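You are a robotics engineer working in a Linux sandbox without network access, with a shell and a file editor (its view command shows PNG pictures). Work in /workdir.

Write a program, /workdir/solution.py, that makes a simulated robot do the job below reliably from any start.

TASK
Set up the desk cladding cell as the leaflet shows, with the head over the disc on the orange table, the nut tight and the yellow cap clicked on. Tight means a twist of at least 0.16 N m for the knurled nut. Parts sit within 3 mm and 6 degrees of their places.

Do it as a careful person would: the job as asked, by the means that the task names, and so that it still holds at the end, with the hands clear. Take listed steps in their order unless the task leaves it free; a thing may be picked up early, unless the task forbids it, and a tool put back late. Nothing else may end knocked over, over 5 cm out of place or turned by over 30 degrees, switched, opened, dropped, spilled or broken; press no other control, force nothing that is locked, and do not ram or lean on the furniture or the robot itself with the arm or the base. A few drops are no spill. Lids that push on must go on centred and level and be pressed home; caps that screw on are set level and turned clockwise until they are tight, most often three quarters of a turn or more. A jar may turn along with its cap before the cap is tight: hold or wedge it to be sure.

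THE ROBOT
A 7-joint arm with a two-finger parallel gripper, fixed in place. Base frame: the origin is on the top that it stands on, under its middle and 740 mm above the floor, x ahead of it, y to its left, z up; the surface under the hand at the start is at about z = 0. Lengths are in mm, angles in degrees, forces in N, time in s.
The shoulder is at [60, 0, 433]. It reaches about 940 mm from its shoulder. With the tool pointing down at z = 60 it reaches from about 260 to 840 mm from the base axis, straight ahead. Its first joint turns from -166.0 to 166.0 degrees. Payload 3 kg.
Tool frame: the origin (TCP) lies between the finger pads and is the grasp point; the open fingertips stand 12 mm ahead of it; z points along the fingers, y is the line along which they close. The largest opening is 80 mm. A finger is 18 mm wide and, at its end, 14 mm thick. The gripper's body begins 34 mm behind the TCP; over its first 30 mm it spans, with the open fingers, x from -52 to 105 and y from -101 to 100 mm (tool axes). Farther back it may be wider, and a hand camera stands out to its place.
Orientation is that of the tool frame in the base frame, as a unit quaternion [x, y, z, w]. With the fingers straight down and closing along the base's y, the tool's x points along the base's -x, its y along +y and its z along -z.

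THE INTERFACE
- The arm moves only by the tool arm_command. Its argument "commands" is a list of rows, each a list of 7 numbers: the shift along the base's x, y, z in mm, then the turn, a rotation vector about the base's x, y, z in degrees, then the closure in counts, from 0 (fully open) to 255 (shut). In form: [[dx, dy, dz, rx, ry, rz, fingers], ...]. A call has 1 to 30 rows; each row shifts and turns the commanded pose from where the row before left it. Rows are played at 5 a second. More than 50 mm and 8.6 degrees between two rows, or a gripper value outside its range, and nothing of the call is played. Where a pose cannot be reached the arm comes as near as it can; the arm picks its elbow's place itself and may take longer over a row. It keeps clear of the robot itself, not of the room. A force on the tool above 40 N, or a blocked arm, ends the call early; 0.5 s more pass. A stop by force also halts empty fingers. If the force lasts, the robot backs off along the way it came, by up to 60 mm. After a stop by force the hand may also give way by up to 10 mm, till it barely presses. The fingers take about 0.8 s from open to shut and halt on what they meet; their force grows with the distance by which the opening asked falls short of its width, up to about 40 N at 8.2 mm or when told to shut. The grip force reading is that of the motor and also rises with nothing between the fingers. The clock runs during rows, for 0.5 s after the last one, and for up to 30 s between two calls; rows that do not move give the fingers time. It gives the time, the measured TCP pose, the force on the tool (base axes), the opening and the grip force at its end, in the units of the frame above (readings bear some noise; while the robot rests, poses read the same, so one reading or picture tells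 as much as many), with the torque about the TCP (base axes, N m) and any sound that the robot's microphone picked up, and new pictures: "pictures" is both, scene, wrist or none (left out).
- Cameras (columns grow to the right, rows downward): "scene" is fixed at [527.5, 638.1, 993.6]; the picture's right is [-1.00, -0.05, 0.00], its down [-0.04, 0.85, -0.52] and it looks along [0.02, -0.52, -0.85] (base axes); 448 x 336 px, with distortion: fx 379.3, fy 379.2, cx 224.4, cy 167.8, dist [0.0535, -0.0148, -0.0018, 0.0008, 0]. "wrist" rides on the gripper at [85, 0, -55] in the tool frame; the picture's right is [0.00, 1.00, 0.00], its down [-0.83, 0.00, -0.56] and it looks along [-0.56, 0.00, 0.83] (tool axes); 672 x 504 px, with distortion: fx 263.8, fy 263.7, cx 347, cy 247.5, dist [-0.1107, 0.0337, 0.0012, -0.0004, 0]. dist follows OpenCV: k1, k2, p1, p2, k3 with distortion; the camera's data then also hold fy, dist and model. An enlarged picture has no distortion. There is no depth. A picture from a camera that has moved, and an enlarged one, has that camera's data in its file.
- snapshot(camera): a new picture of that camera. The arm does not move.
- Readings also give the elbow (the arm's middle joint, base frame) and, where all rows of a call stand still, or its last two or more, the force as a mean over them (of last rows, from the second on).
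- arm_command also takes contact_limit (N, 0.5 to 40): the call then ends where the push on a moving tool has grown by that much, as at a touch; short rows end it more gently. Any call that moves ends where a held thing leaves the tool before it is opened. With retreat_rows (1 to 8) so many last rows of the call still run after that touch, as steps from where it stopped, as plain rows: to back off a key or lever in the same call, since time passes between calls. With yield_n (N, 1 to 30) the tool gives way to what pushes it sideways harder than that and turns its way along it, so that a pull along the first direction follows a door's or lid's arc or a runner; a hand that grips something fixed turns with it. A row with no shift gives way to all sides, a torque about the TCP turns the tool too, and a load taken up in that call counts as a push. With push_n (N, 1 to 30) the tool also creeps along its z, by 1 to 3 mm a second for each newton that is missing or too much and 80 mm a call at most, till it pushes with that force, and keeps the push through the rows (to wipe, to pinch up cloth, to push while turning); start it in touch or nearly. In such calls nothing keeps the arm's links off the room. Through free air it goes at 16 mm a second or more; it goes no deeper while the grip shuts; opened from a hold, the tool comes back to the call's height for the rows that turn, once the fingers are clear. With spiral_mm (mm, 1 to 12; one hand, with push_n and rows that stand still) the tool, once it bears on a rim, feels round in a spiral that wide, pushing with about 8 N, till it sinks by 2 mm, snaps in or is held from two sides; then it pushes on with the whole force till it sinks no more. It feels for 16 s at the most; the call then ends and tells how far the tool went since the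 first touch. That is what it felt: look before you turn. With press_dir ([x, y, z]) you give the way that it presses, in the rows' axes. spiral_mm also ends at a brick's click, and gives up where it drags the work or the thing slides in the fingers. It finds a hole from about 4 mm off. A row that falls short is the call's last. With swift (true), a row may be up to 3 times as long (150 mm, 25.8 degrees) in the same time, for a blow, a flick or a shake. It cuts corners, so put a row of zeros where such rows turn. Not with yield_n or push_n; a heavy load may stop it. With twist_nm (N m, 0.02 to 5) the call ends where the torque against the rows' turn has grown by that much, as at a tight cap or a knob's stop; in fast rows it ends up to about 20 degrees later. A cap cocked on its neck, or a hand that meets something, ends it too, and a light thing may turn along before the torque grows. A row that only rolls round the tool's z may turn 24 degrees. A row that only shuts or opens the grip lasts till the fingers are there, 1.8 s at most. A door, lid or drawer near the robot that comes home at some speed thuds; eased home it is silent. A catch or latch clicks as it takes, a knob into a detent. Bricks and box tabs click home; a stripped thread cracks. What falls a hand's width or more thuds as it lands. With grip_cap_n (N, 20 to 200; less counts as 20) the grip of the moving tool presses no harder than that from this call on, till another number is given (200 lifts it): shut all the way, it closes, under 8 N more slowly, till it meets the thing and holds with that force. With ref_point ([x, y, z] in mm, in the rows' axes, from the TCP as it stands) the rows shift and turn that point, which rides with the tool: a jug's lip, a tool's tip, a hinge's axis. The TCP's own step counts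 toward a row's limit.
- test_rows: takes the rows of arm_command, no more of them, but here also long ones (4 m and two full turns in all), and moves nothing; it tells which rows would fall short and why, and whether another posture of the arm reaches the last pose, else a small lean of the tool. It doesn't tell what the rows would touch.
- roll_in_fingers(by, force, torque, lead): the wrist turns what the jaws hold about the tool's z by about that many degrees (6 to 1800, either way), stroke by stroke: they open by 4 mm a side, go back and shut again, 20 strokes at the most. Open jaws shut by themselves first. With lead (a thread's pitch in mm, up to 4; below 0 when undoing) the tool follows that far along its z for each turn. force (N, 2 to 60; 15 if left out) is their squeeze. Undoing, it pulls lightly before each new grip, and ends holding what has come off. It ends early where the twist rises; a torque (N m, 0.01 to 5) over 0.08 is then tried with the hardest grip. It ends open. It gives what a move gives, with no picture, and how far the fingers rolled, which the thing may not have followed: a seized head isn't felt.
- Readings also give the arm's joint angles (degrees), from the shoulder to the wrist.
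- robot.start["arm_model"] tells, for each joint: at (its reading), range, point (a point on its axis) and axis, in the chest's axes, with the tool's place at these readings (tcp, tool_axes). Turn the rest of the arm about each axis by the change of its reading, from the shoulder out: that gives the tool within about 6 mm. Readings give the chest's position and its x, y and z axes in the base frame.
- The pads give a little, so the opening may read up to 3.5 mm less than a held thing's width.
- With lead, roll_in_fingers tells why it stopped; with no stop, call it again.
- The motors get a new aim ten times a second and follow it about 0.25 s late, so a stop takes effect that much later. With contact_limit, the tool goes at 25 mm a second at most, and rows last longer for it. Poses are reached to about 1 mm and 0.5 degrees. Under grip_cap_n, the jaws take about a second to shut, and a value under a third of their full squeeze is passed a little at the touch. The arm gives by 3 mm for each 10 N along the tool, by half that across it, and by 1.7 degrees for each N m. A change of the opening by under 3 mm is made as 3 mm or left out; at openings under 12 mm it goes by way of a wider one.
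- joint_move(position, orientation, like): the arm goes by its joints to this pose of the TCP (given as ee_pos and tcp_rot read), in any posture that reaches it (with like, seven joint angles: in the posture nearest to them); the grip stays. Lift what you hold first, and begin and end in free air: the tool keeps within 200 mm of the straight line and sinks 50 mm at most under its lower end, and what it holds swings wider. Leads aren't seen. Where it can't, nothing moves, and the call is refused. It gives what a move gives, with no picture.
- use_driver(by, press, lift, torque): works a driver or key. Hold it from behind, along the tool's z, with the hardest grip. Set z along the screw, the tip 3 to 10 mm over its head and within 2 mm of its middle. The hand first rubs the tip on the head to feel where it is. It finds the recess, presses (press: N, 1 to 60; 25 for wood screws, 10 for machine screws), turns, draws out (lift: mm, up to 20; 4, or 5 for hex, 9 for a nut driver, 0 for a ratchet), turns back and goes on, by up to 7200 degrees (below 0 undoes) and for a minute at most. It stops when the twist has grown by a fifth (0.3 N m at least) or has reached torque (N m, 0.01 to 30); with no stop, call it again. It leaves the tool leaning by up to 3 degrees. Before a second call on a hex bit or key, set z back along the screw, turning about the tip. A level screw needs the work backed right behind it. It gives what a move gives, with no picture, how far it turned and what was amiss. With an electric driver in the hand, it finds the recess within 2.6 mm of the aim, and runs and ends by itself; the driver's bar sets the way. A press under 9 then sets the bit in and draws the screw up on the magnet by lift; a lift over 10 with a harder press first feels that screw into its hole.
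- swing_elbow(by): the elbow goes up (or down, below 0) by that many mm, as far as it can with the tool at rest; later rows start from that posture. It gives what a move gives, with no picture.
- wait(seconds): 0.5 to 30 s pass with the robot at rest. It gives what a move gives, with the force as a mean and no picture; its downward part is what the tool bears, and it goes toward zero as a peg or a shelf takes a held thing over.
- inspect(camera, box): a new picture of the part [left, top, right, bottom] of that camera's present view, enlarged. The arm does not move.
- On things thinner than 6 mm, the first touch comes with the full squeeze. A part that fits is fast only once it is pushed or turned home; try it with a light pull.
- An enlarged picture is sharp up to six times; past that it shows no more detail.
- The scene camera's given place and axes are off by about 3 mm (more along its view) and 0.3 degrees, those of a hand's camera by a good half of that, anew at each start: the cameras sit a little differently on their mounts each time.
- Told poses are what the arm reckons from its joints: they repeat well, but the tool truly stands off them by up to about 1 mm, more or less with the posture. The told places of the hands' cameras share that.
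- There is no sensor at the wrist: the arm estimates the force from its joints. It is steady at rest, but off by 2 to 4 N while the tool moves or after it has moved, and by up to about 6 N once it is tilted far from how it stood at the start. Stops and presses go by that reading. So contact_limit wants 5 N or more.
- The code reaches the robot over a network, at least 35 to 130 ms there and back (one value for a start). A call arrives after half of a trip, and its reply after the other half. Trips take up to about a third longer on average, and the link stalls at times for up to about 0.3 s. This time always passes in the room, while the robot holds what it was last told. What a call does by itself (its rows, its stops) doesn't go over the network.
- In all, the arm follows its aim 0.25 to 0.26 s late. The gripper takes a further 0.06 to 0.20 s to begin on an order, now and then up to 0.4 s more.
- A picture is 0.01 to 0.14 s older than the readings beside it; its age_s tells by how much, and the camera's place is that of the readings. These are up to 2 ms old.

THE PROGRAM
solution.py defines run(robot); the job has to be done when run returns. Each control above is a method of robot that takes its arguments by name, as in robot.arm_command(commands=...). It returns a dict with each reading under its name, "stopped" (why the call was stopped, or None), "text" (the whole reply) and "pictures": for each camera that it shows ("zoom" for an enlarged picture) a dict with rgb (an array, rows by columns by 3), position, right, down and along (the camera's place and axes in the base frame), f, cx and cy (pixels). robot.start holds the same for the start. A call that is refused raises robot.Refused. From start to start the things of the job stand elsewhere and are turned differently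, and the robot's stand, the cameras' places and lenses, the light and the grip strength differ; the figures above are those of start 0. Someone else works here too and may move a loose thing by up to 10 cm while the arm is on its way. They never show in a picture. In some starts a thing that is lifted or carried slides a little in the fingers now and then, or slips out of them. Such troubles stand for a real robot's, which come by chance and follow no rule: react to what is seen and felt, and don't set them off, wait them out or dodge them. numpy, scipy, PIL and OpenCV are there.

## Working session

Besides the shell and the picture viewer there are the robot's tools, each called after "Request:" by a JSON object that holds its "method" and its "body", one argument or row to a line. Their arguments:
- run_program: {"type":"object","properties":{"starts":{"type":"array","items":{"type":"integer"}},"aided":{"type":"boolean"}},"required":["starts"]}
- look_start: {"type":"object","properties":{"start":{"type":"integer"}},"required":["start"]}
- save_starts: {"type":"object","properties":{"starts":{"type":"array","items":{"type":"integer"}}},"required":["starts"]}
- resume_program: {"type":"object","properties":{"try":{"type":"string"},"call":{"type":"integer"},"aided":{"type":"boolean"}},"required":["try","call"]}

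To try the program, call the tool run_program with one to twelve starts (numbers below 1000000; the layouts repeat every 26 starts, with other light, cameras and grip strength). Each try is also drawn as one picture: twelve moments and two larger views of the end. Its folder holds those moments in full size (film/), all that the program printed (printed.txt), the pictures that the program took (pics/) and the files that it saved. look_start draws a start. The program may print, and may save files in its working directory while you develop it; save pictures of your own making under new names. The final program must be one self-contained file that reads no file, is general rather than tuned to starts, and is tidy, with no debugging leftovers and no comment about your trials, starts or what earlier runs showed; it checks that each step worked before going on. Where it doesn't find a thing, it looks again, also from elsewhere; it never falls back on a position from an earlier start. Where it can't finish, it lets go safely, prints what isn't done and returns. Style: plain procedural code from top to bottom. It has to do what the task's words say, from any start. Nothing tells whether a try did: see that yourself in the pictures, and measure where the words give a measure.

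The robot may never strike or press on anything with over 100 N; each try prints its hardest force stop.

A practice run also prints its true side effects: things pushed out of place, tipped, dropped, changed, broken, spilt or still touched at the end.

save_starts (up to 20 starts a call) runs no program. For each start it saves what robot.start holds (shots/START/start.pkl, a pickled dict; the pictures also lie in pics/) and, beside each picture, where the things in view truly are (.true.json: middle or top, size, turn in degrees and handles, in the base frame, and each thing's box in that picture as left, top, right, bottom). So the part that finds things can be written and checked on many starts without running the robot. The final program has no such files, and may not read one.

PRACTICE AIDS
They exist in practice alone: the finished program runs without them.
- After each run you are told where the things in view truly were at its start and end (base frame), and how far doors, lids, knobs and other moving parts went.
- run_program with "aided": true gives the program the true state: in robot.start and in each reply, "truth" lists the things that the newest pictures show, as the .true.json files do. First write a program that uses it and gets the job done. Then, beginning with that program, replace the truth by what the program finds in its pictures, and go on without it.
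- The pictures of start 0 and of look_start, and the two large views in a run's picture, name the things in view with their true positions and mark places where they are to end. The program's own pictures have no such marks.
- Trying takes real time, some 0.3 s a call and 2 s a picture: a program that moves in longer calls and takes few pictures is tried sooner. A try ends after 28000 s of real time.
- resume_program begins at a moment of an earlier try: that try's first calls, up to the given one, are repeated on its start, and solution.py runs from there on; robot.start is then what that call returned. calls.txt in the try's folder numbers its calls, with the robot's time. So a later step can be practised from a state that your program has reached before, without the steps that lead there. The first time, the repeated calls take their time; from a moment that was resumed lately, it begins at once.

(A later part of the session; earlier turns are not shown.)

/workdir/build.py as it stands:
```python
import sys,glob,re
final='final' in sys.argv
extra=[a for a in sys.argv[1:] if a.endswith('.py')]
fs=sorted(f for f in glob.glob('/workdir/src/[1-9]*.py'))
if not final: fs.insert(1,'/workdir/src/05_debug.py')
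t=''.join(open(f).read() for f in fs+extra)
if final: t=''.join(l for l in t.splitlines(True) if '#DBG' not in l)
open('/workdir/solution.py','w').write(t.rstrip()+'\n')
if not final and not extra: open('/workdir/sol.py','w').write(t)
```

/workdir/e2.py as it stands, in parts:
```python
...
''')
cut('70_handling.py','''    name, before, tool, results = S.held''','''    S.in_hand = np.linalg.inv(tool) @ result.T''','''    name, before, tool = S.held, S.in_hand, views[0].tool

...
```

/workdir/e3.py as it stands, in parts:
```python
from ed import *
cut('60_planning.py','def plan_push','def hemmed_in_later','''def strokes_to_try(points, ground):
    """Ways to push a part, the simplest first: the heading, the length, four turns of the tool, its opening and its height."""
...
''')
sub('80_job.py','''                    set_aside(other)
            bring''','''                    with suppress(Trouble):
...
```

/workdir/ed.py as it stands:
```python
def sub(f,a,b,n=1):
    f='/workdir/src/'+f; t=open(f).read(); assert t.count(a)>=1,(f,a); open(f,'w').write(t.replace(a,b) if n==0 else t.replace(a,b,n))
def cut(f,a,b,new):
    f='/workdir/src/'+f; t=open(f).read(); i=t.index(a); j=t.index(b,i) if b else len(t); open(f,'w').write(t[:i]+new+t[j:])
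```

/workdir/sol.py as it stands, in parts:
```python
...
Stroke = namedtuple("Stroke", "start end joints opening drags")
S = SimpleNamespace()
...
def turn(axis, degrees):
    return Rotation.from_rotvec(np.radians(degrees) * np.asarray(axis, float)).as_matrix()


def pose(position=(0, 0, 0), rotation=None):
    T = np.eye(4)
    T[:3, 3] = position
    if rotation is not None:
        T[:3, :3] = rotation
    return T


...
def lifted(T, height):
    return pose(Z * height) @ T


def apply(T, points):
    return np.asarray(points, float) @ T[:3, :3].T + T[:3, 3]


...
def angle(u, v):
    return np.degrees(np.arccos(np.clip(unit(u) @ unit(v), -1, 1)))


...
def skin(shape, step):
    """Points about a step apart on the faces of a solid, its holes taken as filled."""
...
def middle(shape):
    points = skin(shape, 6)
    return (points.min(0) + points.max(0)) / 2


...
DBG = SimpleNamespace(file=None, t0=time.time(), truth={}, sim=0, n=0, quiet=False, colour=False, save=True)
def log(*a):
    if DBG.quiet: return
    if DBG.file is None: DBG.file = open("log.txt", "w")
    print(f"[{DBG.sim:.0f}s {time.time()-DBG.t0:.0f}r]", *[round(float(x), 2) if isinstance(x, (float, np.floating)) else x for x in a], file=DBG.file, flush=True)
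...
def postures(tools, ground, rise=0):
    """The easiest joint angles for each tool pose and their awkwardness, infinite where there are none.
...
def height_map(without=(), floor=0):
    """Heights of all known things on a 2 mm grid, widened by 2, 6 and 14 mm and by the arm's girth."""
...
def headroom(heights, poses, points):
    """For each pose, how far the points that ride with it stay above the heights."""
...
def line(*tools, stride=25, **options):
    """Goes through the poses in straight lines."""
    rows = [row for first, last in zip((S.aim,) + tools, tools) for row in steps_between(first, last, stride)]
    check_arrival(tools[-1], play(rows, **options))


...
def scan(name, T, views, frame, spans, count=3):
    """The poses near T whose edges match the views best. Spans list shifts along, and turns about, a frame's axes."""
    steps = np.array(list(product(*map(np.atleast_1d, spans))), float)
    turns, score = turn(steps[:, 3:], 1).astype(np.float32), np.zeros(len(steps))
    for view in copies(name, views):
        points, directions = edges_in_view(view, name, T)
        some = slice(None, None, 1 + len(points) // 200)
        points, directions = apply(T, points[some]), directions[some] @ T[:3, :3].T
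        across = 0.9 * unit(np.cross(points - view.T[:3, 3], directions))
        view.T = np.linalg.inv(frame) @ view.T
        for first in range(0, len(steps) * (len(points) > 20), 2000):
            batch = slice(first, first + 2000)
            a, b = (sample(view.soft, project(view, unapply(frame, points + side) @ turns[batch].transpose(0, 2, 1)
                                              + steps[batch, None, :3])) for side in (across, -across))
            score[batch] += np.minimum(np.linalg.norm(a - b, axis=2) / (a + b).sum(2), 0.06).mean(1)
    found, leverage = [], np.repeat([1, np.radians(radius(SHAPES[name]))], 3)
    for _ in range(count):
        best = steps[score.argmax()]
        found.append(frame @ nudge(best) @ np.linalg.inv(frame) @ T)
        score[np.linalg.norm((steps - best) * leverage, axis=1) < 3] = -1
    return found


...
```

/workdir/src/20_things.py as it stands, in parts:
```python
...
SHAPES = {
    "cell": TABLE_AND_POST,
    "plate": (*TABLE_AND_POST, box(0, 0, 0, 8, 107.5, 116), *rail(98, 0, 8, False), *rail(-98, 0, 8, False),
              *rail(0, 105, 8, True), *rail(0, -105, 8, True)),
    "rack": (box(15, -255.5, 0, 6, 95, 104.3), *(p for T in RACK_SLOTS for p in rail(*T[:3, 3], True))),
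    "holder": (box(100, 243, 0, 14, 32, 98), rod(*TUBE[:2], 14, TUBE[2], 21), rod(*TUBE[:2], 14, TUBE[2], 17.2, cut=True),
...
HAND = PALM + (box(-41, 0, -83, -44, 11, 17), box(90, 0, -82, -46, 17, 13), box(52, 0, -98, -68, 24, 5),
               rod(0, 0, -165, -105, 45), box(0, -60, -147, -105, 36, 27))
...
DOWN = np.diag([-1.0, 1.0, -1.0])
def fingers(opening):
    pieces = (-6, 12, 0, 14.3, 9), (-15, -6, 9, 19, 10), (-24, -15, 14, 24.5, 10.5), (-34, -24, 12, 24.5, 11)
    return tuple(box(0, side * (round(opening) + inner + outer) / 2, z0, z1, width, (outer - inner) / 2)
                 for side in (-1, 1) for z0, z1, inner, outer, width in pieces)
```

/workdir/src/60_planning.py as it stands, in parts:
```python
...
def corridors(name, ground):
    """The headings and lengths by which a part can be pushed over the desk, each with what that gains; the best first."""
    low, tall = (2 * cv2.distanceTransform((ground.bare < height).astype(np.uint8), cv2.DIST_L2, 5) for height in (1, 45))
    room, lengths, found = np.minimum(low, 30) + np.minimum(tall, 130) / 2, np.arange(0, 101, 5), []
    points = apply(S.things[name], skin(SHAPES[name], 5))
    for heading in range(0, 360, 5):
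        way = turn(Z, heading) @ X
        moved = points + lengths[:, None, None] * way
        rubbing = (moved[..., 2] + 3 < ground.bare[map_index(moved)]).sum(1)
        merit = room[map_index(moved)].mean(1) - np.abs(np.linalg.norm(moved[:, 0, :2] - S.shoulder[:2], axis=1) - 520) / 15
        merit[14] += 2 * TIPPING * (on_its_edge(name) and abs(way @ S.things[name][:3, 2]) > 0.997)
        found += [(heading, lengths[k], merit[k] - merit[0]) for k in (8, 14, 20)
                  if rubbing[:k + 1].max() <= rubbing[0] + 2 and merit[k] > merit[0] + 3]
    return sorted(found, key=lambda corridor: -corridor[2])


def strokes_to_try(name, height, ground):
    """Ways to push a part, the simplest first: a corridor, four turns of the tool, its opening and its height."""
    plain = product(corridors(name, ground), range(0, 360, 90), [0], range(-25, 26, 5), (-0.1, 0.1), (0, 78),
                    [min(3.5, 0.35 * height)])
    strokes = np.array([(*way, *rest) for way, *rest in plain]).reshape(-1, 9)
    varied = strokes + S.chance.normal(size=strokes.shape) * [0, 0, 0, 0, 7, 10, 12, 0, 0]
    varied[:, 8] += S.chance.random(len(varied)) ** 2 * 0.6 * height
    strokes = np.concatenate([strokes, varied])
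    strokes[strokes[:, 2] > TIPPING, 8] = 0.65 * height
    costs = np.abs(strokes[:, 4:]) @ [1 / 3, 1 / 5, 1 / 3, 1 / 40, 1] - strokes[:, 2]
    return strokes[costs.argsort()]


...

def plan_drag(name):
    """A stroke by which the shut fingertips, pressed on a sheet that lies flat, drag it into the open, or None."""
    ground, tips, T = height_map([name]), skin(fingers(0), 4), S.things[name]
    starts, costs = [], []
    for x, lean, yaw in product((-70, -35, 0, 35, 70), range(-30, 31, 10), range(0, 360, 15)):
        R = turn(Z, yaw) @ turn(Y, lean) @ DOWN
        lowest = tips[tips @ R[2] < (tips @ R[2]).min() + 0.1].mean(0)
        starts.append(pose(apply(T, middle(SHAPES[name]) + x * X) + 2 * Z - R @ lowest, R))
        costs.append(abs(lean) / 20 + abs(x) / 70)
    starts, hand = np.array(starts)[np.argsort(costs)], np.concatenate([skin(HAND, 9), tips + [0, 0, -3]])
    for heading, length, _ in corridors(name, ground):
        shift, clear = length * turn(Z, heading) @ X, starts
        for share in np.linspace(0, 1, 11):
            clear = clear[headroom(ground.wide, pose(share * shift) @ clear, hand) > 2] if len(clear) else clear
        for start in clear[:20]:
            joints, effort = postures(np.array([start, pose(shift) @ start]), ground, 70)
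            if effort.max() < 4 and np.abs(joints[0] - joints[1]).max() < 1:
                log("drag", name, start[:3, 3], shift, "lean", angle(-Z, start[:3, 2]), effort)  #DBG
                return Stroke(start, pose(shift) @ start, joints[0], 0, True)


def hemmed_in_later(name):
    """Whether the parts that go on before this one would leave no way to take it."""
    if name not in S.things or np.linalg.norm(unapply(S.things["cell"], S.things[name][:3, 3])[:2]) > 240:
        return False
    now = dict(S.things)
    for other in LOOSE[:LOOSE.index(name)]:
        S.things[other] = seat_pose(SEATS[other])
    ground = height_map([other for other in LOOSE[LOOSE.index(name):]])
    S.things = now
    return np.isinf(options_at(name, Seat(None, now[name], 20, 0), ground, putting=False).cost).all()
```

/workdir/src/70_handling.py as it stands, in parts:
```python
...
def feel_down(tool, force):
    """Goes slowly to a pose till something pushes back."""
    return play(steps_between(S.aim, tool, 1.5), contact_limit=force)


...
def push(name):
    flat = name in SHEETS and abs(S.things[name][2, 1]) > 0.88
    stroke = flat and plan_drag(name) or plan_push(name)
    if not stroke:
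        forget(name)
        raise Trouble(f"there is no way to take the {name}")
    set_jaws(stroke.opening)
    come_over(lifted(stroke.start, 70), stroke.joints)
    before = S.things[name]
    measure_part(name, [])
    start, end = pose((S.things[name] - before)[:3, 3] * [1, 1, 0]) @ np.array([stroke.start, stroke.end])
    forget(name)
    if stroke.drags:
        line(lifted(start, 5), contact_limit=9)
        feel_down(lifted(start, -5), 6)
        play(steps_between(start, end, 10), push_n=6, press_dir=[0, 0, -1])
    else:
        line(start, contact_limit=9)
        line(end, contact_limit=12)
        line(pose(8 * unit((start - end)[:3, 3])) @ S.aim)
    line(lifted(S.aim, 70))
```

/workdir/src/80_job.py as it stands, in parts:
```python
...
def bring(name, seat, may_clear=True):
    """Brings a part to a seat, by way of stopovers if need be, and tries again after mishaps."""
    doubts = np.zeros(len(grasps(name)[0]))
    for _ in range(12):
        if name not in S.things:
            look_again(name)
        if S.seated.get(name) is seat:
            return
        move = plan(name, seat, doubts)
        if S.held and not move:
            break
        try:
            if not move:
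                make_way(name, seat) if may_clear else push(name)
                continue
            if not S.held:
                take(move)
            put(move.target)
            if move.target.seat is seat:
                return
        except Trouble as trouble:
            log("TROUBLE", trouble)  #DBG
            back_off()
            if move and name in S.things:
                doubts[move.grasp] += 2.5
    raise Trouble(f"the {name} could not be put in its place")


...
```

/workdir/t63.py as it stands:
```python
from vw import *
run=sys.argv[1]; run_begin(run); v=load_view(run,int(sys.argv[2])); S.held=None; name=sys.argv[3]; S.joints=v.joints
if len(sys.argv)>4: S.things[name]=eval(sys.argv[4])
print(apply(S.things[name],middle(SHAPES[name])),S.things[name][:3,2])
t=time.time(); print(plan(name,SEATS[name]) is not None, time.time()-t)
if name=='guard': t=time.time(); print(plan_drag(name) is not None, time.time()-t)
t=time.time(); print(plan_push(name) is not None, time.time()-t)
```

```bash
cd /workdir; python3 lg.py '041_*' 'TROUBLE|found guard|DROP|drag|push |plan guard' | cut -c1-150 | awk '/^==/{n=0} {n++; if(n<=26) print}'
```

```text
== 041_start11
202 plan guard to rack final cost 1.27 0.64 0.64 grip [0. 0. 34.] leans [20 20] askew [0 0] drop 0.0
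233 DROP False [-30.43 -3.2 3.53]
267 found guard [256.29 -177.56 30.46] TRUE-EST [-0.3 -0.4 1.5] tilt 0/0.2
267 plan guard to rack final cost 1.49 0.86 0.63 grip [0. 0. 34.] leans [20 20] askew [0 0] drop 0.0
385 plan guard to plate final cost 2.93 0.79 2.14 grip [0. 0. 34.] leans [20 20] askew [-1 0] drop 0.0
== 041_start13
193 plan guard to rack final cost 1.0 0.37 0.64 grip [0. 0. 34.] leans [10 10] askew [0 0] drop 0.0
229 DROP False [13.24 -60.99 13.03]
264 found guard [335.25 100.07 23.83] TRUE-EST [-1.3 -0.1 -5.8] tilt 68/71.3
264 drag guard [335.25 100.07 37.83] [93.97 34.2 0.] lean 0.0 [0.83 0.68]
315 found guard [426.45 131.22 22.02] TRUE-EST [0.5 -0.2 -1.] tilt 90/86.8
315 plan guard to rack stopover cost 17.13 2.24 3.34 grip [0. 12.69 26.] leans [18 60] askew [3 0] drop 0.0
379 TROUBLE the guard does not sit right
386 plan guard to rack final cost 6.85 2.03 2.41 grip [60. 0. 34.] leans [40 50] askew [-1 0] drop 0.0
420 TROUBLE the guard has slid in the fingers
426 plan guard to rack final cost 7.79 0.0 5.39 grip [58.32 0.08 49.42] leans [35 55] askew [-1 0] drop 0.0
504 TROUBLE the panel 3 slipped in the fingers
579 TROUBLE the panel 3 does not sit right
639 plan guard to plate final cost 2.19 0.74 1.45 grip [0. 0. 34.] leans [10 10] askew [0 0] drop 0.0
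== 041_start16
110 TROUBLE the panel 1 does not sit right
255 plan guard to rack final cost 1.25 0.62 0.63 grip [0. 0. 34.] leans [20 20] askew [0 0] drop 0.0
377 plan guard to plate final cost 2.43 0.76 1.67 grip [0. 0. 34.] leans [10 10] askew [0 0] drop 0.0
410 DROP True [-78.8 66.14 87.96]
444 found guard [222.45 -166.9 21.57] TRUE-EST [0.5 0.9 -3.6] tilt 67/69.5
444 drag guard [247.09 -191.71 37.13] [70.71 -70.71 0.] lean 0.0 [1.49 0.]
503 found guard [292.11 -236.22 17.94] TRUE-EST [-0.1 0.2 0.1] tilt 67/70.0
503 plan guard to rack stopover cost 27.72 5.54 3.44 grip [72. 12.69 26.] leans [35 60] askew [-20 0] drop 0.0
541 TROUBLE the guard slipped in the fingers
636 found guard [292.02 -235.8 17.93] TRUE-EST [-0. 0.8 0.1] tilt 68/67.8
636 drag guard [298.57 -234.04 33.31] [70.71 -70.71 0.] lean 10.0 [0.73 0.25]
686 found guard [349.5 -292.2 16.19] TRUE-EST [0.5 0.2 -0.2] tilt 68/67.2
686 drag guard [349.5 -292.2 30.19] [35. -60.62 0.] lean 0.0 [0. 0.]
731 found guard [355.26 -300.35 16.52] TRUE-EST [0.7 0.3 -0.5] tilt 90/87.9
731 plan guard to rack stopover cost 23.19 2.77 2.68 grip [0. 13.08 26.] leans [49 50] askew [2 0] drop 0.0
795 plan guard to rack stopover cost 12.76 2.42 1.71 grip [-60. 0. 34.] leans [50 40] askew [0 0] drop 0.0
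860 plan guard to plate final cost 2.36 0.7 1.66 grip [0. 0. 34.] leans [10 10] askew [-1 0] drop 0.0
== 041_start2
179 plan guard to rack final cost 0.51 0.26 0.25 grip [0. 0. 34.] leans [10 10] askew [0 0] drop 0.0
216 DROP False [-35.81 -0.72 18.14]
252 found guard [55.52 -327.99 18.08] TRUE-EST [-0.5 -0. -0.1] tilt 68/69.4
252 drag guard [48.74 -327.99 33.46] [-0. -100. 0.] lean 10.0 [0.41 0.14]
297 found guard [55.08 -422.01 17.15] TRUE-EST [-0.1 0. -0.1] tilt 69/68.4
297 drag guard [55.08 -422.01 31.15] [-8.72 -99.62 0.] lean 0.0 [0. 0.]
340 found guard [52.73 -448.65 16.38] TRUE-EST [0.3 -0.4 -0.4] tilt 68/66.9
340 drag guard [52.73 -448.65 30.38] [-8.72 -99.62 0.] lean 0.0 [0. 0.]
363 TROUBLE the arm stopped 1 mm short: stopped in row 3: TOUCH
374 found guard [52.53 -448.72 16.44] TRUE-EST [0.5 -0.3 -0.4] tilt 68/67.3
374 drag guard [52.53 -448.72 30.44] [-6.1 -69.73 0.] lean 0.0 [0. 0.]
395 TROUBLE the arm stopped 1 mm short: stopped in row 3: TOUCH
407 found guard [52.42 -448.71 16.28] TRUE-EST [0.6 -0.3 -0.3] tilt 68/67.4
407 drag guard [52.42 -448.71 30.28] [-8.72 -99.62 0.] lean 0.0 [0. 0.]
437 TROUBLE the arm stopped 1 mm short: stopped in row 3: TOUCH
449 found guard [52.4 -448.86 16.46] TRUE-EST [0.6 -0.1 -0.5] tilt 68/67.4
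449 drag guard [52.4 -448.86 30.46] [-6.1 -69.73 0.] lean 0.0 [0. 0.]
478 TROUBLE the arm stopped 1 mm short: stopped in row 3: TOUCH
490 found guard [52.51 -448.87 16.24] TRUE-EST [0.5 -0.1 -0.2] tilt 68/67.4
490 drag guard [52.51 -448.87 30.24] [-8.72 -99.62 0.] lean 0.0 [0. 0.]
518 TROUBLE the arm stopped 1 mm short: stopped in row 3: TOUCH
530 found guard [52.44 -448.92 16.29] TRUE-EST [0.6 -1.1 -0.3] tilt 68/67.4
530 drag guard [52.44 -448.92 30.29] [-8.72 -99.62 0.] lean 0.0 [0. 0.]
558 TROUBLE the arm stopped 1 mm short: stopped in row 3: TOUCH
569 found guard [52.46 -448.73 16.43] TRUE-EST [0.5 -1.3 -0.4] tilt 68/67.4
== 041_start21
180 plan guard to rack final cost 1.35 0.66 0.69 grip [0. 0. 34.] leans [20 20] askew [0 0] drop 0.0
213 DROP False [-43.02 4.04 15.08]
256 found guard [88.03 -261.58 31.6] TRUE-EST [-0. -0.4 0.4] tilt 0/1.3
256 plan guard to rack final cost 1.81 1.12 0.69 grip [0. 0. 34.] leans [20 20] askew [-1 0] drop 0.0
372 plan guard to plate final cost 2.79 0.87 1.92 grip [0. 0. 34.] leans [20 20] askew [1 0] drop 0.0
== 041_start4
227 plan guard to rack final cost 1.0 0.36 0.64 grip [0. 0. 34.] leans [10 10] askew [0 0] drop 0.0
349 plan guard to plate final cost 2.13 0.68 1.45 grip [0. 0. 34.] leans [10 10] askew [0 0] drop 0.0
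381 DROP True [-80.16 -4.7 67.9]
405 found guard [206.88 120.27 18.26] TRUE-EST [-0.9 0.7 -0.3] tilt 86/85.2
405 plan guard to rack stopover cost 23.43 3.25 2.25 grip [25. -13.08 26.] leans [41 40] askew [-5 0] drop 0.0
444 TROUBLE the guard slipped in the fingers
453 found guard [205.65 57.9 15.43] TRUE-EST [0.3 0.1 -0.4] tilt 75/75.4
453 drag guard [224.98 -9.13 35.23] [10.35 -38.64 0.] lean 0.0 [3.19 2.78]
507 found guard [195.87 18.55 6.02] TRUE-EST [0.1 0.5 -1.] tilt 82/80.9
507 drag guard [208.06 -13.54 22.93] [50. -86.6 0.] lean 30.0 [1.78 0.27]
540 TROUBLE the arm stopped 9 mm short: None
544 drag guard [208.06 -13.54 22.93] [50. -86.6 0.] lean 30.0 [1.78 0.27]
582 TROUBLE the arm stopped 6 mm short: None
584 drag guard [208.06 -13.54 22.93] [50. -86.6 0.] lean 30.0 [1.78 0.27]
607 TROUBLE the arm stopped 10 mm short: None
611 drag guard [208.06 -13.54 22.93] [50. -86.6 0.] lean 30.0 [1.78 0.27]
645 TROUBLE the arm stopped 10 mm short: None
647 drag guard [208.06 -13.54 22.93] [50. -86.6 0.] lean 30.0 [1.78 0.27]
669 TROUBLE the arm stopped 10 mm short: None
671 drag guard [208.06 -13.54 22.93] [50. -86.6 0.] lean 30.0 [1.78 0.27]
694 TROUBLE the arm stopped 10 mm short: None
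698 drag guard [208.06 -13.54 22.93] [50. -86.6 0.] lean 30.0 [1.78 0.27]
736 TROUBLE the arm stopped 5 mm short: None
738 drag guard [208.06 -13.54 22.93] [50. -86.6 0.] lean 30.0 [1.78 0.27]
761 TROUBLE the arm stopped 9 mm short: None
== 041_start6
193 plan guard to rack final cost 0.67 0.29 0.38 grip [0. 0. 34.] leans [10 10] askew [0 0] drop 0.0
321 plan guard to plate final cost 2.06 0.61 1.45 grip [0. 0. 34.] leans [10 10] askew [-1 0] drop 0.0
358 DROP True [-75.9 89.07 99.84]
382 found guard [287.51 -29.72 20.2] TRUE-EST [-0.5 0.7 0.8] tilt 82/82.5
382 plan guard to None stopover cost 30.92 3.73 0.24 grip [0. 10.83 26.] leans [8 10] askew [-8 0] drop 0.0
456 drag guard [510.38 410.03 14.8] [-96.59 -25.88 0.] lean 0.0 [0.28 0.23]
513 found guard [417.38 385.62 1.88] TRUE-EST [-0.4 0.4 0.1] tilt 90/90.0
513 plan guard to rack stopover cost 21.95 1.67 2.96 grip [0. -13.08 26.] leans [40 50] askew [0 0] drop 0.0
585 TROUBLE the guard does not sit right
592 plan guard to rack stopover cost 13.45 3.53 1.69 grip [60. 0. 34.] leans [50 40] askew [-5 0] drop 0.0
625 TROUBLE the guard has slid in the fingers
630 plan guard to rack stopover cost 11.28 0.0 3.05 grip [57.04 0.28 35.14] leans [34 56] askew [-5 -1] drop 0.0
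677 plan guard to plate final cost 2.04 0.59 1.45 grip [0. 0. 34.] leans [10 10] askew [-1 0] drop 0.0
== 041_start7
144 TROUBLE the panel 2 slipped in the fingers
196 plan guard to rack final cost 0.5 0.25 0.25 grip [0. 0. 34.] leans [10 10] askew [0 0] drop 0.0
232 DROP False [60.84 5.13 21.56]
248 plan guard to rack final cost 0.89 0.64 0.25 grip [0. 0. 34.] leans [14 10] askew [-1 0] drop 0.0
354 TROUBLE the panel 3 slipped in the fingers
408 plan guard to plate final cost 2.28 0.84 1.44 grip [0. 0. 34.] leans [10 10] askew [0 0] drop 0.0
```

```bash
cd /workdir && cat > tmp/e1.py <<'EOF'
from ed import *
sub('60_planning.py','each with what that gains; the best first."""','each with what that gains."""')
sub('60_planning.py','''    return sorted(found, key=lambda corridor: -corridor[2])
''','''    return found
''')
sub('60_planning.py','''[1 / 3, 1 / 5, 1 / 3, 1 / 40, 1] - strokes[:, 2]
''','''[1 / 3, 1 / 5, 1 / 3, 1 / 40, 1] - strokes[:, 2] + 3 * S.chance.random(len(strokes))
''')
cut('60_planning.py','def plan_drag(','def hemmed_in_later','''def plan_drag(name):
    """A stroke by which the shut fingertips, pressed on a fallen sheet, drag it into the open, or None."""
    ground, tips, T = height_map([name]), skin(fingers(0), 4), S.things[name]
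    starts, costs = [], []
    for x, lean, yaw in product((-70, -35, 0, 35, 70), range(-30, 31, 10), range(0, 360, 15)):
        R = turn(Z, yaw) @ turn(Y, lean) @ DOWN
        lowest = tips[tips @ R[2] < (tips @ R[2]).min() + 0.1].mean(0)
        starts.append(pose(apply(T, middle(SHAPES[name]) + x * X) + 2 * Z - R @ lowest, R))
        costs.append(abs(lean) / 20 + abs(x) / 70 + S.chance.random())
    starts, hand = np.array(starts)[np.argsort(costs)], np.concatenate([skin(HAND, 9), tips - 3 * Z])
    for heading, length, _ in sorted(corridors(name, ground), key=lambda corridor: -corridor[2] * S.chance.uniform(0.6, 1)):
        shift, clear = length * turn(Z, heading) @ X, starts
        for share in np.linspace(0, 1, 11):
            clear = clear[headroom(ground.wide, pose(share * shift) @ clear, hand) > 2] if len(clear) else clear
        if len(clear):
            (joints, effort), (later, later_effort) = (postures(tools[:40], ground, 70) for tools in (clear, pose(shift) @ clear))
            effort += later_effort + 9 * (np.abs(joints - later).max(1) > 1) + np.arange(len(effort)) / 20
            k = effort.argmin()
            if effort[k] < 7:
                log("drag", name, clear[k, :3, 3], shift, "lean", angle(-Z, clear[k, :3, 2]), effort[k])  #DBG
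                return Stroke(clear[k], pose(shift) @ clear[k], joints[k], 0, True)


''')
sub('70_handling.py','''        line(lifted(start, 5), contact_limit=9)
        feel_down(lifted(start, -5), 6)
''','''        line(lifted(start, 15), contact_limit=9)
        feel_down(lifted(start, -10), 6)
''')
sub('80_job.py','''    except Trouble as trouble:
        print("Gave up:", trouble)''','''    except (Trouble, ValueError, robot.Refused) as trouble:
        log(__import__("traceback").format_exc())  #DBG
        print("Gave up:", trouble)''')
EOF
PYTHONPATH=. python3 tmp/e1.py && python3 build.py && python3 t63.py 036_start118 146 guard 'resting("guard",turn(Z,49)@turn(X,90),(572,-78))';  python3 lg.py 041_start2 'view|found|drag' 330:365 | head;  python3 lg.py 041_start4 'view|found|drag' 440:545 | head -20; python3 lg.py 041_start4 '.' -v 507:541 | cut -c1-200| head -20
```

```text
[572.   -78.     1.88] [ 0.75 -0.66  0.  ]
False 14.460843086242676
[0s 15r] drag guard [568.92 -74.92  18.23] [ -8.72 -99.62   0.  ] lean 20.0 0.04
True 0.5509443283081055
False 8.833181619644165
== 041_start2
333 view 54
335 view 55
338 view 56
340 view 57
340 closer guard [53.59 -448.39 25.] views 57 3 [(0.74 227) (0.74 226) (0.74 226) (0.74 226)]
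340 found guard [52.73 -448.65 16.38] TRUE-EST [0.3 -0.4 -0.4] tilt 68/66.9
340 drag guard [52.73 -448.65 30.38] [-8.72 -99.62 0.] lean 0.0 [0. 0.]
359 view 58
== 041_start4
443 refused 3 [20. 3. -2. 169. 38. 46. 1.] [-21. -15. 4. 163. 49. 57. -143.] it found no way there; nothing moved
447 view 65
449 view 66
450 view 67
453 view 68
453 closer guard [208.27 60.49 25.] views 68 3 [(0.65 159) (0.65 159) (0.65 159) (0.65 159)]
453 found guard [205.65 57.9 15.43] TRUE-EST [0.3 0.1 -0.4] tilt 75/75.4
453 drag guard [224.98 -9.13 35.23] [10.35 -38.64 0.] lean 0.0 [3.19 2.78]
481 view 69
501 view 70
503 view 71
505 view 72
507 view 73
507 closer guard [202.57 12.1 25.] views 73 3 [(0.54 65) (0.54 65) (0.54 65) (0.78 261)]
507 found guard [195.87 18.55 6.02] TRUE-EST [0.1 0.5 -1.] tilt 82/80.9
507 drag guard [208.06 -13.54 22.93] [50. -86.6 0.] lean 30.0 [1.78 0.27]
536 refused 3 [-27. 31. 22. 156. -33. 48. 28.] [-58. 25. 33. 170. -56. 30. 35.] it found no way there; nothing moved
538 refused 2 [-40. 27. 26. 163. -43. 38. 31.] [-58. 25. 33. 170. -56. 30. 35.] it found no way there; nothing moved
539 refused 1 [-46. 25. 27. 167. -48. 33. 32.] [-58. 25. 33. 170. -56. 30. 35.] it found no way there; nothing moved
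== 041_start4
507 . [240.2 175.6 294.6] F [-1.5 -1.7 0.7] op 0.0 21.8 q [52 -18 1 159 -12 73 18]
507 view 73
507 cand guard [198.58 19.67 10.55] [197.38 19.22 4.33] normal [0.01 -0.01 1.] 0.54 65
507 cand guard [198.71 19.84 11.29] [197.59 19.36 4.96] normal [-0.01 0.01 -1.] 0.54 65
507 cand guard [198.68 19.4 10.66] [197.35 19.19 4.19] normal [-0.01 0.01 -1.] 0.54 65
507 cand guard [198.58 19.69 11.05] [195.87 18.55 3.57] normal [-0.15 -0.06 0.99] 0.78 261
507 closer guard [202.57 12.1 25.] views 73 3 [(0.54 65) (0.54 65) (0.54 65) (0.78 261)]
507 found guard [195.87 18.55 6.02] TRUE-EST [0.1 0.5 -1.] tilt 82/80.9
507 drag guard [208.06 -13.54 22.93] [50. -86.6 0.] lean 30.0 [1.78 0.27]
530 . [240.5 175.5 294.5] F [-1.4 -1.8 0.9] op 0.0 21.8 q [52 -18 1 159 -12 73 17]
530 climbing
530 travel 0 1 to [208.06 -13.54 92.93] q [-58. 25. 33. 170. -56. 30. 35.]
536 . [236.2 -8.1 79.8] F [0.2 -1.3 1.7] op 0.0 21.6 q [-27 31 22 156 -33 48 28]
536 refused 3 [-27. 31. 22. 156. -33. 48. 28.] [-58. 25. 33. 170. -56. 30. 35.] it found no way there; nothing moved
538 . [223.7 -18.1 83.3] F [1.1 -0.1 0.2] op 0.0 21.6 q [-40 27 26 163 -43 38 31]
538 refused 2 [-40. 27. 26. 163. -43. 38. 31.] [-58. 25. 33. 170. -56. 30. 35.] it found no way there; nothing moved
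539 . [215.6 -17.7 87.1] F [0.9 0.5 0.5] op 0.0 21.3 q [-46 25 27 167 -48 33 32]
539 refused 1 [-46. 25. 27. 167. -48. 33. 32.] [-58. 25. 33. 170. -56. 30. 35.] it found no way there; nothing moved
539 refused 0 [-46. 25. 27. 167. -48. 33. 32.] [-52. 25. 30. 168. -52. 32. 33.] it found no way there; nothing moved
```

```bash
cd /workdir && python3 res.py 041_start2 57 '
S.held=None; S.things.pop("guard",None)
look_closer("guard", np.array([53,-448,25.]))
bring("guard", IN_RACK[1])
'
```

```text
['156 340.2 s joint_move', '157 340.3 s inspect']
```

Request:
{"method": "resume_program", "body": {
  "try": "041_start2",
  "call": 157,
  "aided": true
}}

```text
start 2: the program ran to its end; ended at 1149 s after 367 calls; force stops 0; side effects: none; picture: runs/042_start2/film.png
truly, at the start (base frame, mm): workpiece disc middle [402.0, -166.0, 9.0], turned -6.0 degrees; small die block middle [574.0, -287.0, 12.0], turned 97.0 degrees; height collar middle [693.0, -389.0, 11.0], turned -151.0 degrees; head arm middle [692.0, -130.0, 11.0], turned 156.0 degrees; powder nozzle middle [498.0, -250.0, 43.0], turned 4.0 degrees; head body middle [565.0, -487.0, 24.0], turned -104.0 degrees; lens barrel middle [437.0, -319.0, 22.0], turned -7.0 degrees; green screen panel middle [-33.0, -325.0, 69.0], turned -90.0 degrees; green screen panel middle [-89.0, -325.0, 69.0], turned -90.0 degrees; green screen panel middle [23.0, -325.0, 69.0], turned -90.0 degrees; gold spatter guard middle [79.0, -325.0, 32.0], turned -90.0 degrees; knurled nut middle [648.0, -251.0, 8.0], turned 144.0 degrees; yellow dust cap middle [550.0, -158.0, 8.0], turned 143.0 degrees
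truly, at the end (base frame, mm): workpiece disc middle [402.0, -166.0, 9.0], turned -6.0 degrees; small die block middle [574.0, -287.0, 12.0], turned 97.0 degrees; height collar middle [693.0, -389.0, 11.0], turned -151.0 degrees; head arm middle [692.0, -130.0, 11.0], turned 156.0 degrees; powder nozzle middle [498.0, -250.0, 43.0], turned 4.0 degrees; head body middle [565.0, -487.0, 24.0], turned -104.0 degrees; lens barrel middle [437.0, -319.0, 22.0], turned -7.0 degrees; green screen panel middle [249.0, -408.0, 71.0], turned 0.0 degrees; green screen panel middle [-89.0, -325.0, 69.0], turned -90.0 degrees; green screen panel middle [355.0, -310.0, 71.0], turned -90.0 degrees; gold spatter guard middle [86.0, -376.0, 91.0], turned 0.0 degrees; knurled nut middle [648.0, -251.0, 8.0], turned 144.0 degrees; yellow dust cap middle [550.0, -158.0, 8.0], turned 143.0 degrees
Gave up: the guard could not be put in its place
```

```bash
cd /workdir; python3 lg.py '042_*' 'TROUBLE|found guard|DROP|drag|push |plan guard|seated' | cut -c1-150
```

```text
== 042_start2
348 found guard [52.79 -448.7 16.49] TRUE-EST [0.2 -0.3 -0.5] tilt 68/67.0
348 drag guard [52.79 -448.7 30.49] [-8.72 -99.62 0.] lean 0.0 0.0
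392 found guard [50.87 -479.58 15.39] TRUE-EST [0.1 -0.4 -1.4] tilt 90/87.4
392 plan guard to rack stopover cost 17.21 2.82 2.93 grip [0. 13.08 26.] leans [48 50] askew [3 0] drop 0.0
440 TROUBLE the guard does not go in
442 plan guard to rack stopover cost 14.5 0.0 3.03 grip [-0.47 8.06 25.8] leans [47 51] askew [2 0] drop 0.0
473 TROUBLE the guard does not go in
474 plan guard to rack stopover cost 14.49 0.0 3.02 grip [-0.38 8.58 25.88] leans [47 51] askew [2 0] drop 0.0
504 TROUBLE the guard does not go in
505 plan guard to rack stopover cost 14.52 0.0 3.05 grip [-0.56 8.58 25.79] leans [47 51] askew [2 0] drop 0.0
532 TROUBLE the guard does not go in
534 plan guard to rack stopover cost 14.48 0.0 3.01 grip [-0.45 8.4 25.8] leans [47 51] askew [2 0] drop 0.0
564 TROUBLE the guard does not go in
566 plan guard to rack stopover cost 14.47 0.0 3.0 grip [-0.51 8.32 25.86] leans [47 51] askew [2 0] drop 0.0
594 TROUBLE the guard does not go in
596 plan guard to rack stopover cost 14.47 0.0 3.0 grip [-0.36 8.22 25.84] leans [47 51] askew [2 0] drop 0.0
624 TROUBLE the guard does not go in
626 plan guard to rack stopover cost 14.46 0.0 2.99 grip [-0.57 8.17 25.84] leans [47 50] askew [2 0] drop 0.0
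655 TROUBLE the guard does not go in
657 plan guard to rack stopover cost 14.47 0.0 3.0 grip [-0.23 8.13 25.86] leans [47 51] askew [2 0] drop 0.0
687 TROUBLE the guard does not go in
689 plan guard to rack stopover cost 14.47 0.0 3.0 grip [-0.45 8.21 25.89] leans [47 50] askew [2 0] drop 0.0
720 TROUBLE the guard does not go in
721 plan guard to rack stopover cost 14.47 0.0 3.0 grip [-0.15 8.24 25.85] leans [47 51] askew [2 0] drop 0.0
750 TROUBLE the guard does not go in
751 plan guard to rack stopover cost 15.11 0.0 3.0 grip [-0.28 8.18 25.86] leans [47 50] askew [2 0] drop 0.0
779 TROUBLE the guard does not go in
781 plan guard to rack stopover cost 15.11 0.0 2.99 grip [-0.32 8.28 25.85] leans [47 50] askew [2 0] drop 0.0
811 TROUBLE the guard does not go in
813 plan guard to rack stopover cost 15.12 0.0 3.0 grip [-0.26 8.23 25.82] leans [47 51] askew [2 0] drop 0.0
842 TROUBLE the guard does not go in
844 plan guard to rack stopover cost 15.12 0.0 3.01 grip [-0.41 8.2 25.8] leans [47 50] askew [2 0] drop 0.0
874 TROUBLE the guard does not go in
876 plan guard to rack stopover cost 15.13 0.0 3.02 grip [-0.33 8.28 25.82] leans [47 51] askew [2 0] drop 0.0
904 TROUBLE the guard does not go in
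906 plan guard to rack stopover cost 15.14 0.0 3.03 grip [-0.42 8.39 25.75] leans [47 51] askew [2 0] drop 0.0
936 TROUBLE the guard does not go in
938 plan guard to rack stopover cost 15.13 0.0 3.02 grip [-0.3 8.13 25.77] leans [47 51] askew [2 0] drop 0.0
969 TROUBLE the guard does not go in
971 plan guard to rack stopover cost 15.15 0.0 3.04 grip [-0.36 8.38 25.78] leans [47 51] askew [2 0] drop 0.0
1000 TROUBLE the guard does not go in
1002 plan guard to rack stopover cost 15.16 0.0 3.05 grip [-0.21 8.26 25.76] leans [47 51] askew [2 0] drop 0.0
1031 TROUBLE the guard does not go in
1033 plan guard to rack stopover cost 15.16 0.0 3.05 grip [-0.03 8.29 25.78] leans [47 51] askew [2 0] drop 0.0
1063 TROUBLE the guard does not go in
1064 plan guard to rack stopover cost 15.14 0.0 3.03 grip [0.01 8.18 25.76] leans [47 51] askew [2 0] drop 0.0
1092 TROUBLE the guard does not go in
1094 plan guard to rack stopover cost 15.14 0.0 3.03 grip [-0.19 8.24 25.8] leans [47 51] askew [2 0] drop 0.0
1122 TROUBLE the guard does not go in
```

```bash
cd /workdir && python3 lg.py '042_*' '.' -v 405:475 | cut -c1-230 | grep -v "view\|register\|travel" | head -50
```

```text
== 042_start2
407 . [-71.4 -541.5 310.3] F [-0.1 1.2 1.1] op 63.6 0.1 q [-108 22 -1 105 16 76 -29]
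409 . [51.3 -483.9 100.0] F [0.4 -1.9 0.5] op 63.6 0.0 q [-90 50 -2 95 2 83 3]
409 cocked 0.0 [-0.15 -0.32 -0.04]
409 part guard share 0.8 0.84 moved [0.13 -0.3 -1.79] [-0.57 0.18 0.08]
412 . [51.8 -484.0 58.5] F [-0.4 0.2 2.3] op 63.6 0.2 q [-90 55 -2 93 2 80 3]
412 cocked 0.01 [-0.1 -1.19 -0.16]
412 part guard share 0.82 0.89 moved [0.08 0.3 -0.29] [-0.12 -0.47 -0.08]
414 . [51.7 -483.7 30.4] F [1.0 0.0 1.2] op 63.6 0.2 q [-90 59 -2 90 2 78 3]
416 . [51.5 -483.7 22.5] F [1.0 0.4 2.1] op 63.6 0.0 q [-90 60 -2 90 3 78 3]
418 . [51.6 -483.7 22.6] F [0.9 0.4 2.1] op 51.6 23.3 q [-90 60 -2 90 3 78 3]
418 grip guard 52 51.6 [0.9 0.4 2.1]
419 . [51.6 -483.3 62.3] F [0.0 -0.3 -1.7] op 51.6 23.9 q [-89 55 -2 94 3 80 2]
419 truth gold spatter guard [52.0 -479.0 54.0] yaw -95.0 tilt 90
419 refused 3 [-89. 55. -2. 94. 3. 80. 2.] [-117. 19. 11. 146. 61. 52. -160.] it found no way there; nothing moved
422 . [83.2 -438.7 118.7] F [0.1 0.8 -1.9] op 51.6 23.8 q [-102 37 3 120 32 67 -79]
422 truth gold spatter guard [91.0 -438.0 114.0] yaw -81.0 tilt 40
425 . [69.6 -374.8 160.0] F [0.7 -1.2 0.3] op 51.6 23.6 q [-117 19 11 146 61 53 -160]
425 truth gold spatter guard [79.0 -375.0 157.0] yaw -56.0 tilt 90
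425 host rack share 0.63 moved [-0.51 -0.13 0.19] [0.01 -0.09 0.04]
425 held guard share 0.67 4 moved [-0.99 0.1 0.24] [-0.18 0.99 0.03] first 0.67 0.81 TRUE-EST [-1.2 -0.3 -0.9] tilt 90/89.6
430 . [68.0 -375.4 121.7] F [-0.4 -0.5 1.4] op 51.6 24.1 q [-118 27 12 143 62 50 -164]
430 truth gold spatter guard [77.0 -375.0 119.0] yaw -172.0 tilt 90
430 host rack share 0.58 moved [0.95 -0.03 -0.85] [0.01 0.08 0.02]
430 held guard share 0.64 4 moved [0.66 0.1 0.15] [0.1 -0.04 -0.13] first 0.64 0.78 TRUE-EST [-1.3 0.2 -0.1] tilt 90/90.0
436 . [69.0 -374.9 117.1] F [-1.4 -0.5 1.6] op 51.6 23.7 q [-118 28 12 143 62 49 -165]
436 truth gold spatter guard [78.0 -375.0 115.0] yaw -170.0 tilt 90
436 . [69.3 -375.7 114.2] F [-0.8 0.6 0.6] op 51.6 23.3 q [-118 28 12 143 63 49 -165]
436 truth gold spatter guard [79.0 -376.0 112.0] yaw -170.0 tilt 90
437 . [68.0 -375.0 111.9] F [0.0 0.2 -0.2] op 51.6 23.8 q [-118 28 12 142 63 49 -166]
437 truth gold spatter guard [77.0 -375.0 109.0] yaw -168.0 tilt 90
437 steer [0.92 -0.21 -0.08] [-0.48 0.09 0.]
439 . [69.2 -375.4 107.3] F [0.2 -0.3 1.3] op 51.6 24.0 q [-118 29 12 142 63 49 -166] stopped in row 5: TOUCH
439 truth gold spatter guard [78.0 -376.0 105.0] yaw -167.0 tilt 90
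439 short [0.28 -0.19 13.98] [0.2 -0.3 1.3]
440 . [68.9 -375.6 107.0] F [0.0 -0.2 2.4] op 51.6 23.8 q [-118 30 12 142 63 49 -166] stopped in row 4: TOUCH
440 short [-0.12 -0.42 13.62] [0. -0.2 2.4]
440 short [-0.12 -0.42 13.62] [0. -0.2 2.4]
440 short [-0.12 -0.42 13.62] [0. -0.2 2.4]
440 TROUBLE the guard does not go in
442 . [69.2 -375.5 186.5] F [1.3 -0.4 -2.4] op 51.6 23.8 q [-117 14 11 148 59 56 -158]
442 truth gold spatter guard [78.0 -375.0 184.0] yaw -128.0 tilt 90
442 held guard share 0.64 4 moved [-0.17 0.02 -0.1] [-0.02 0.31 -0.05] first 0.64 0.8 TRUE-EST [-1.6 0.2 -0.] tilt 90/90.0
442 plan guard to rack stopover cost 14.5 0.0 3.03 grip [-0.47 8.06 25.8] leans [47 51] askew [2 0] drop 0.0
458 . [69.4 -375.8 159.1] F [1.3 0.2 0.9] op 51.6 24.7 q [-117 20 10 146 61 54 -161]
458 truth gold spatter guard [78.0 -376.0 157.0] yaw -155.0 tilt 90
458 host rack share 0.63 moved [-0.95 -0.15 0.74] [-0. -0.07 -0.02]
458 held guard share 0.67 4 moved [-0.46 -0.08 -0.04] [-0.14 -0.04 0.04] first 0.67 0.81 TRUE-EST [-2. -0.4 -0.1] tilt 90/89.7
463 . [68.0 -375.5 121.4] F [1.1 -0.8 -0.1] op 51.6 24.1 q [-116 27 10 143 63 51 -165]
463 truth gold spatter guard [77.0 -376.0 119.0] yaw -158.0 tilt 90
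```

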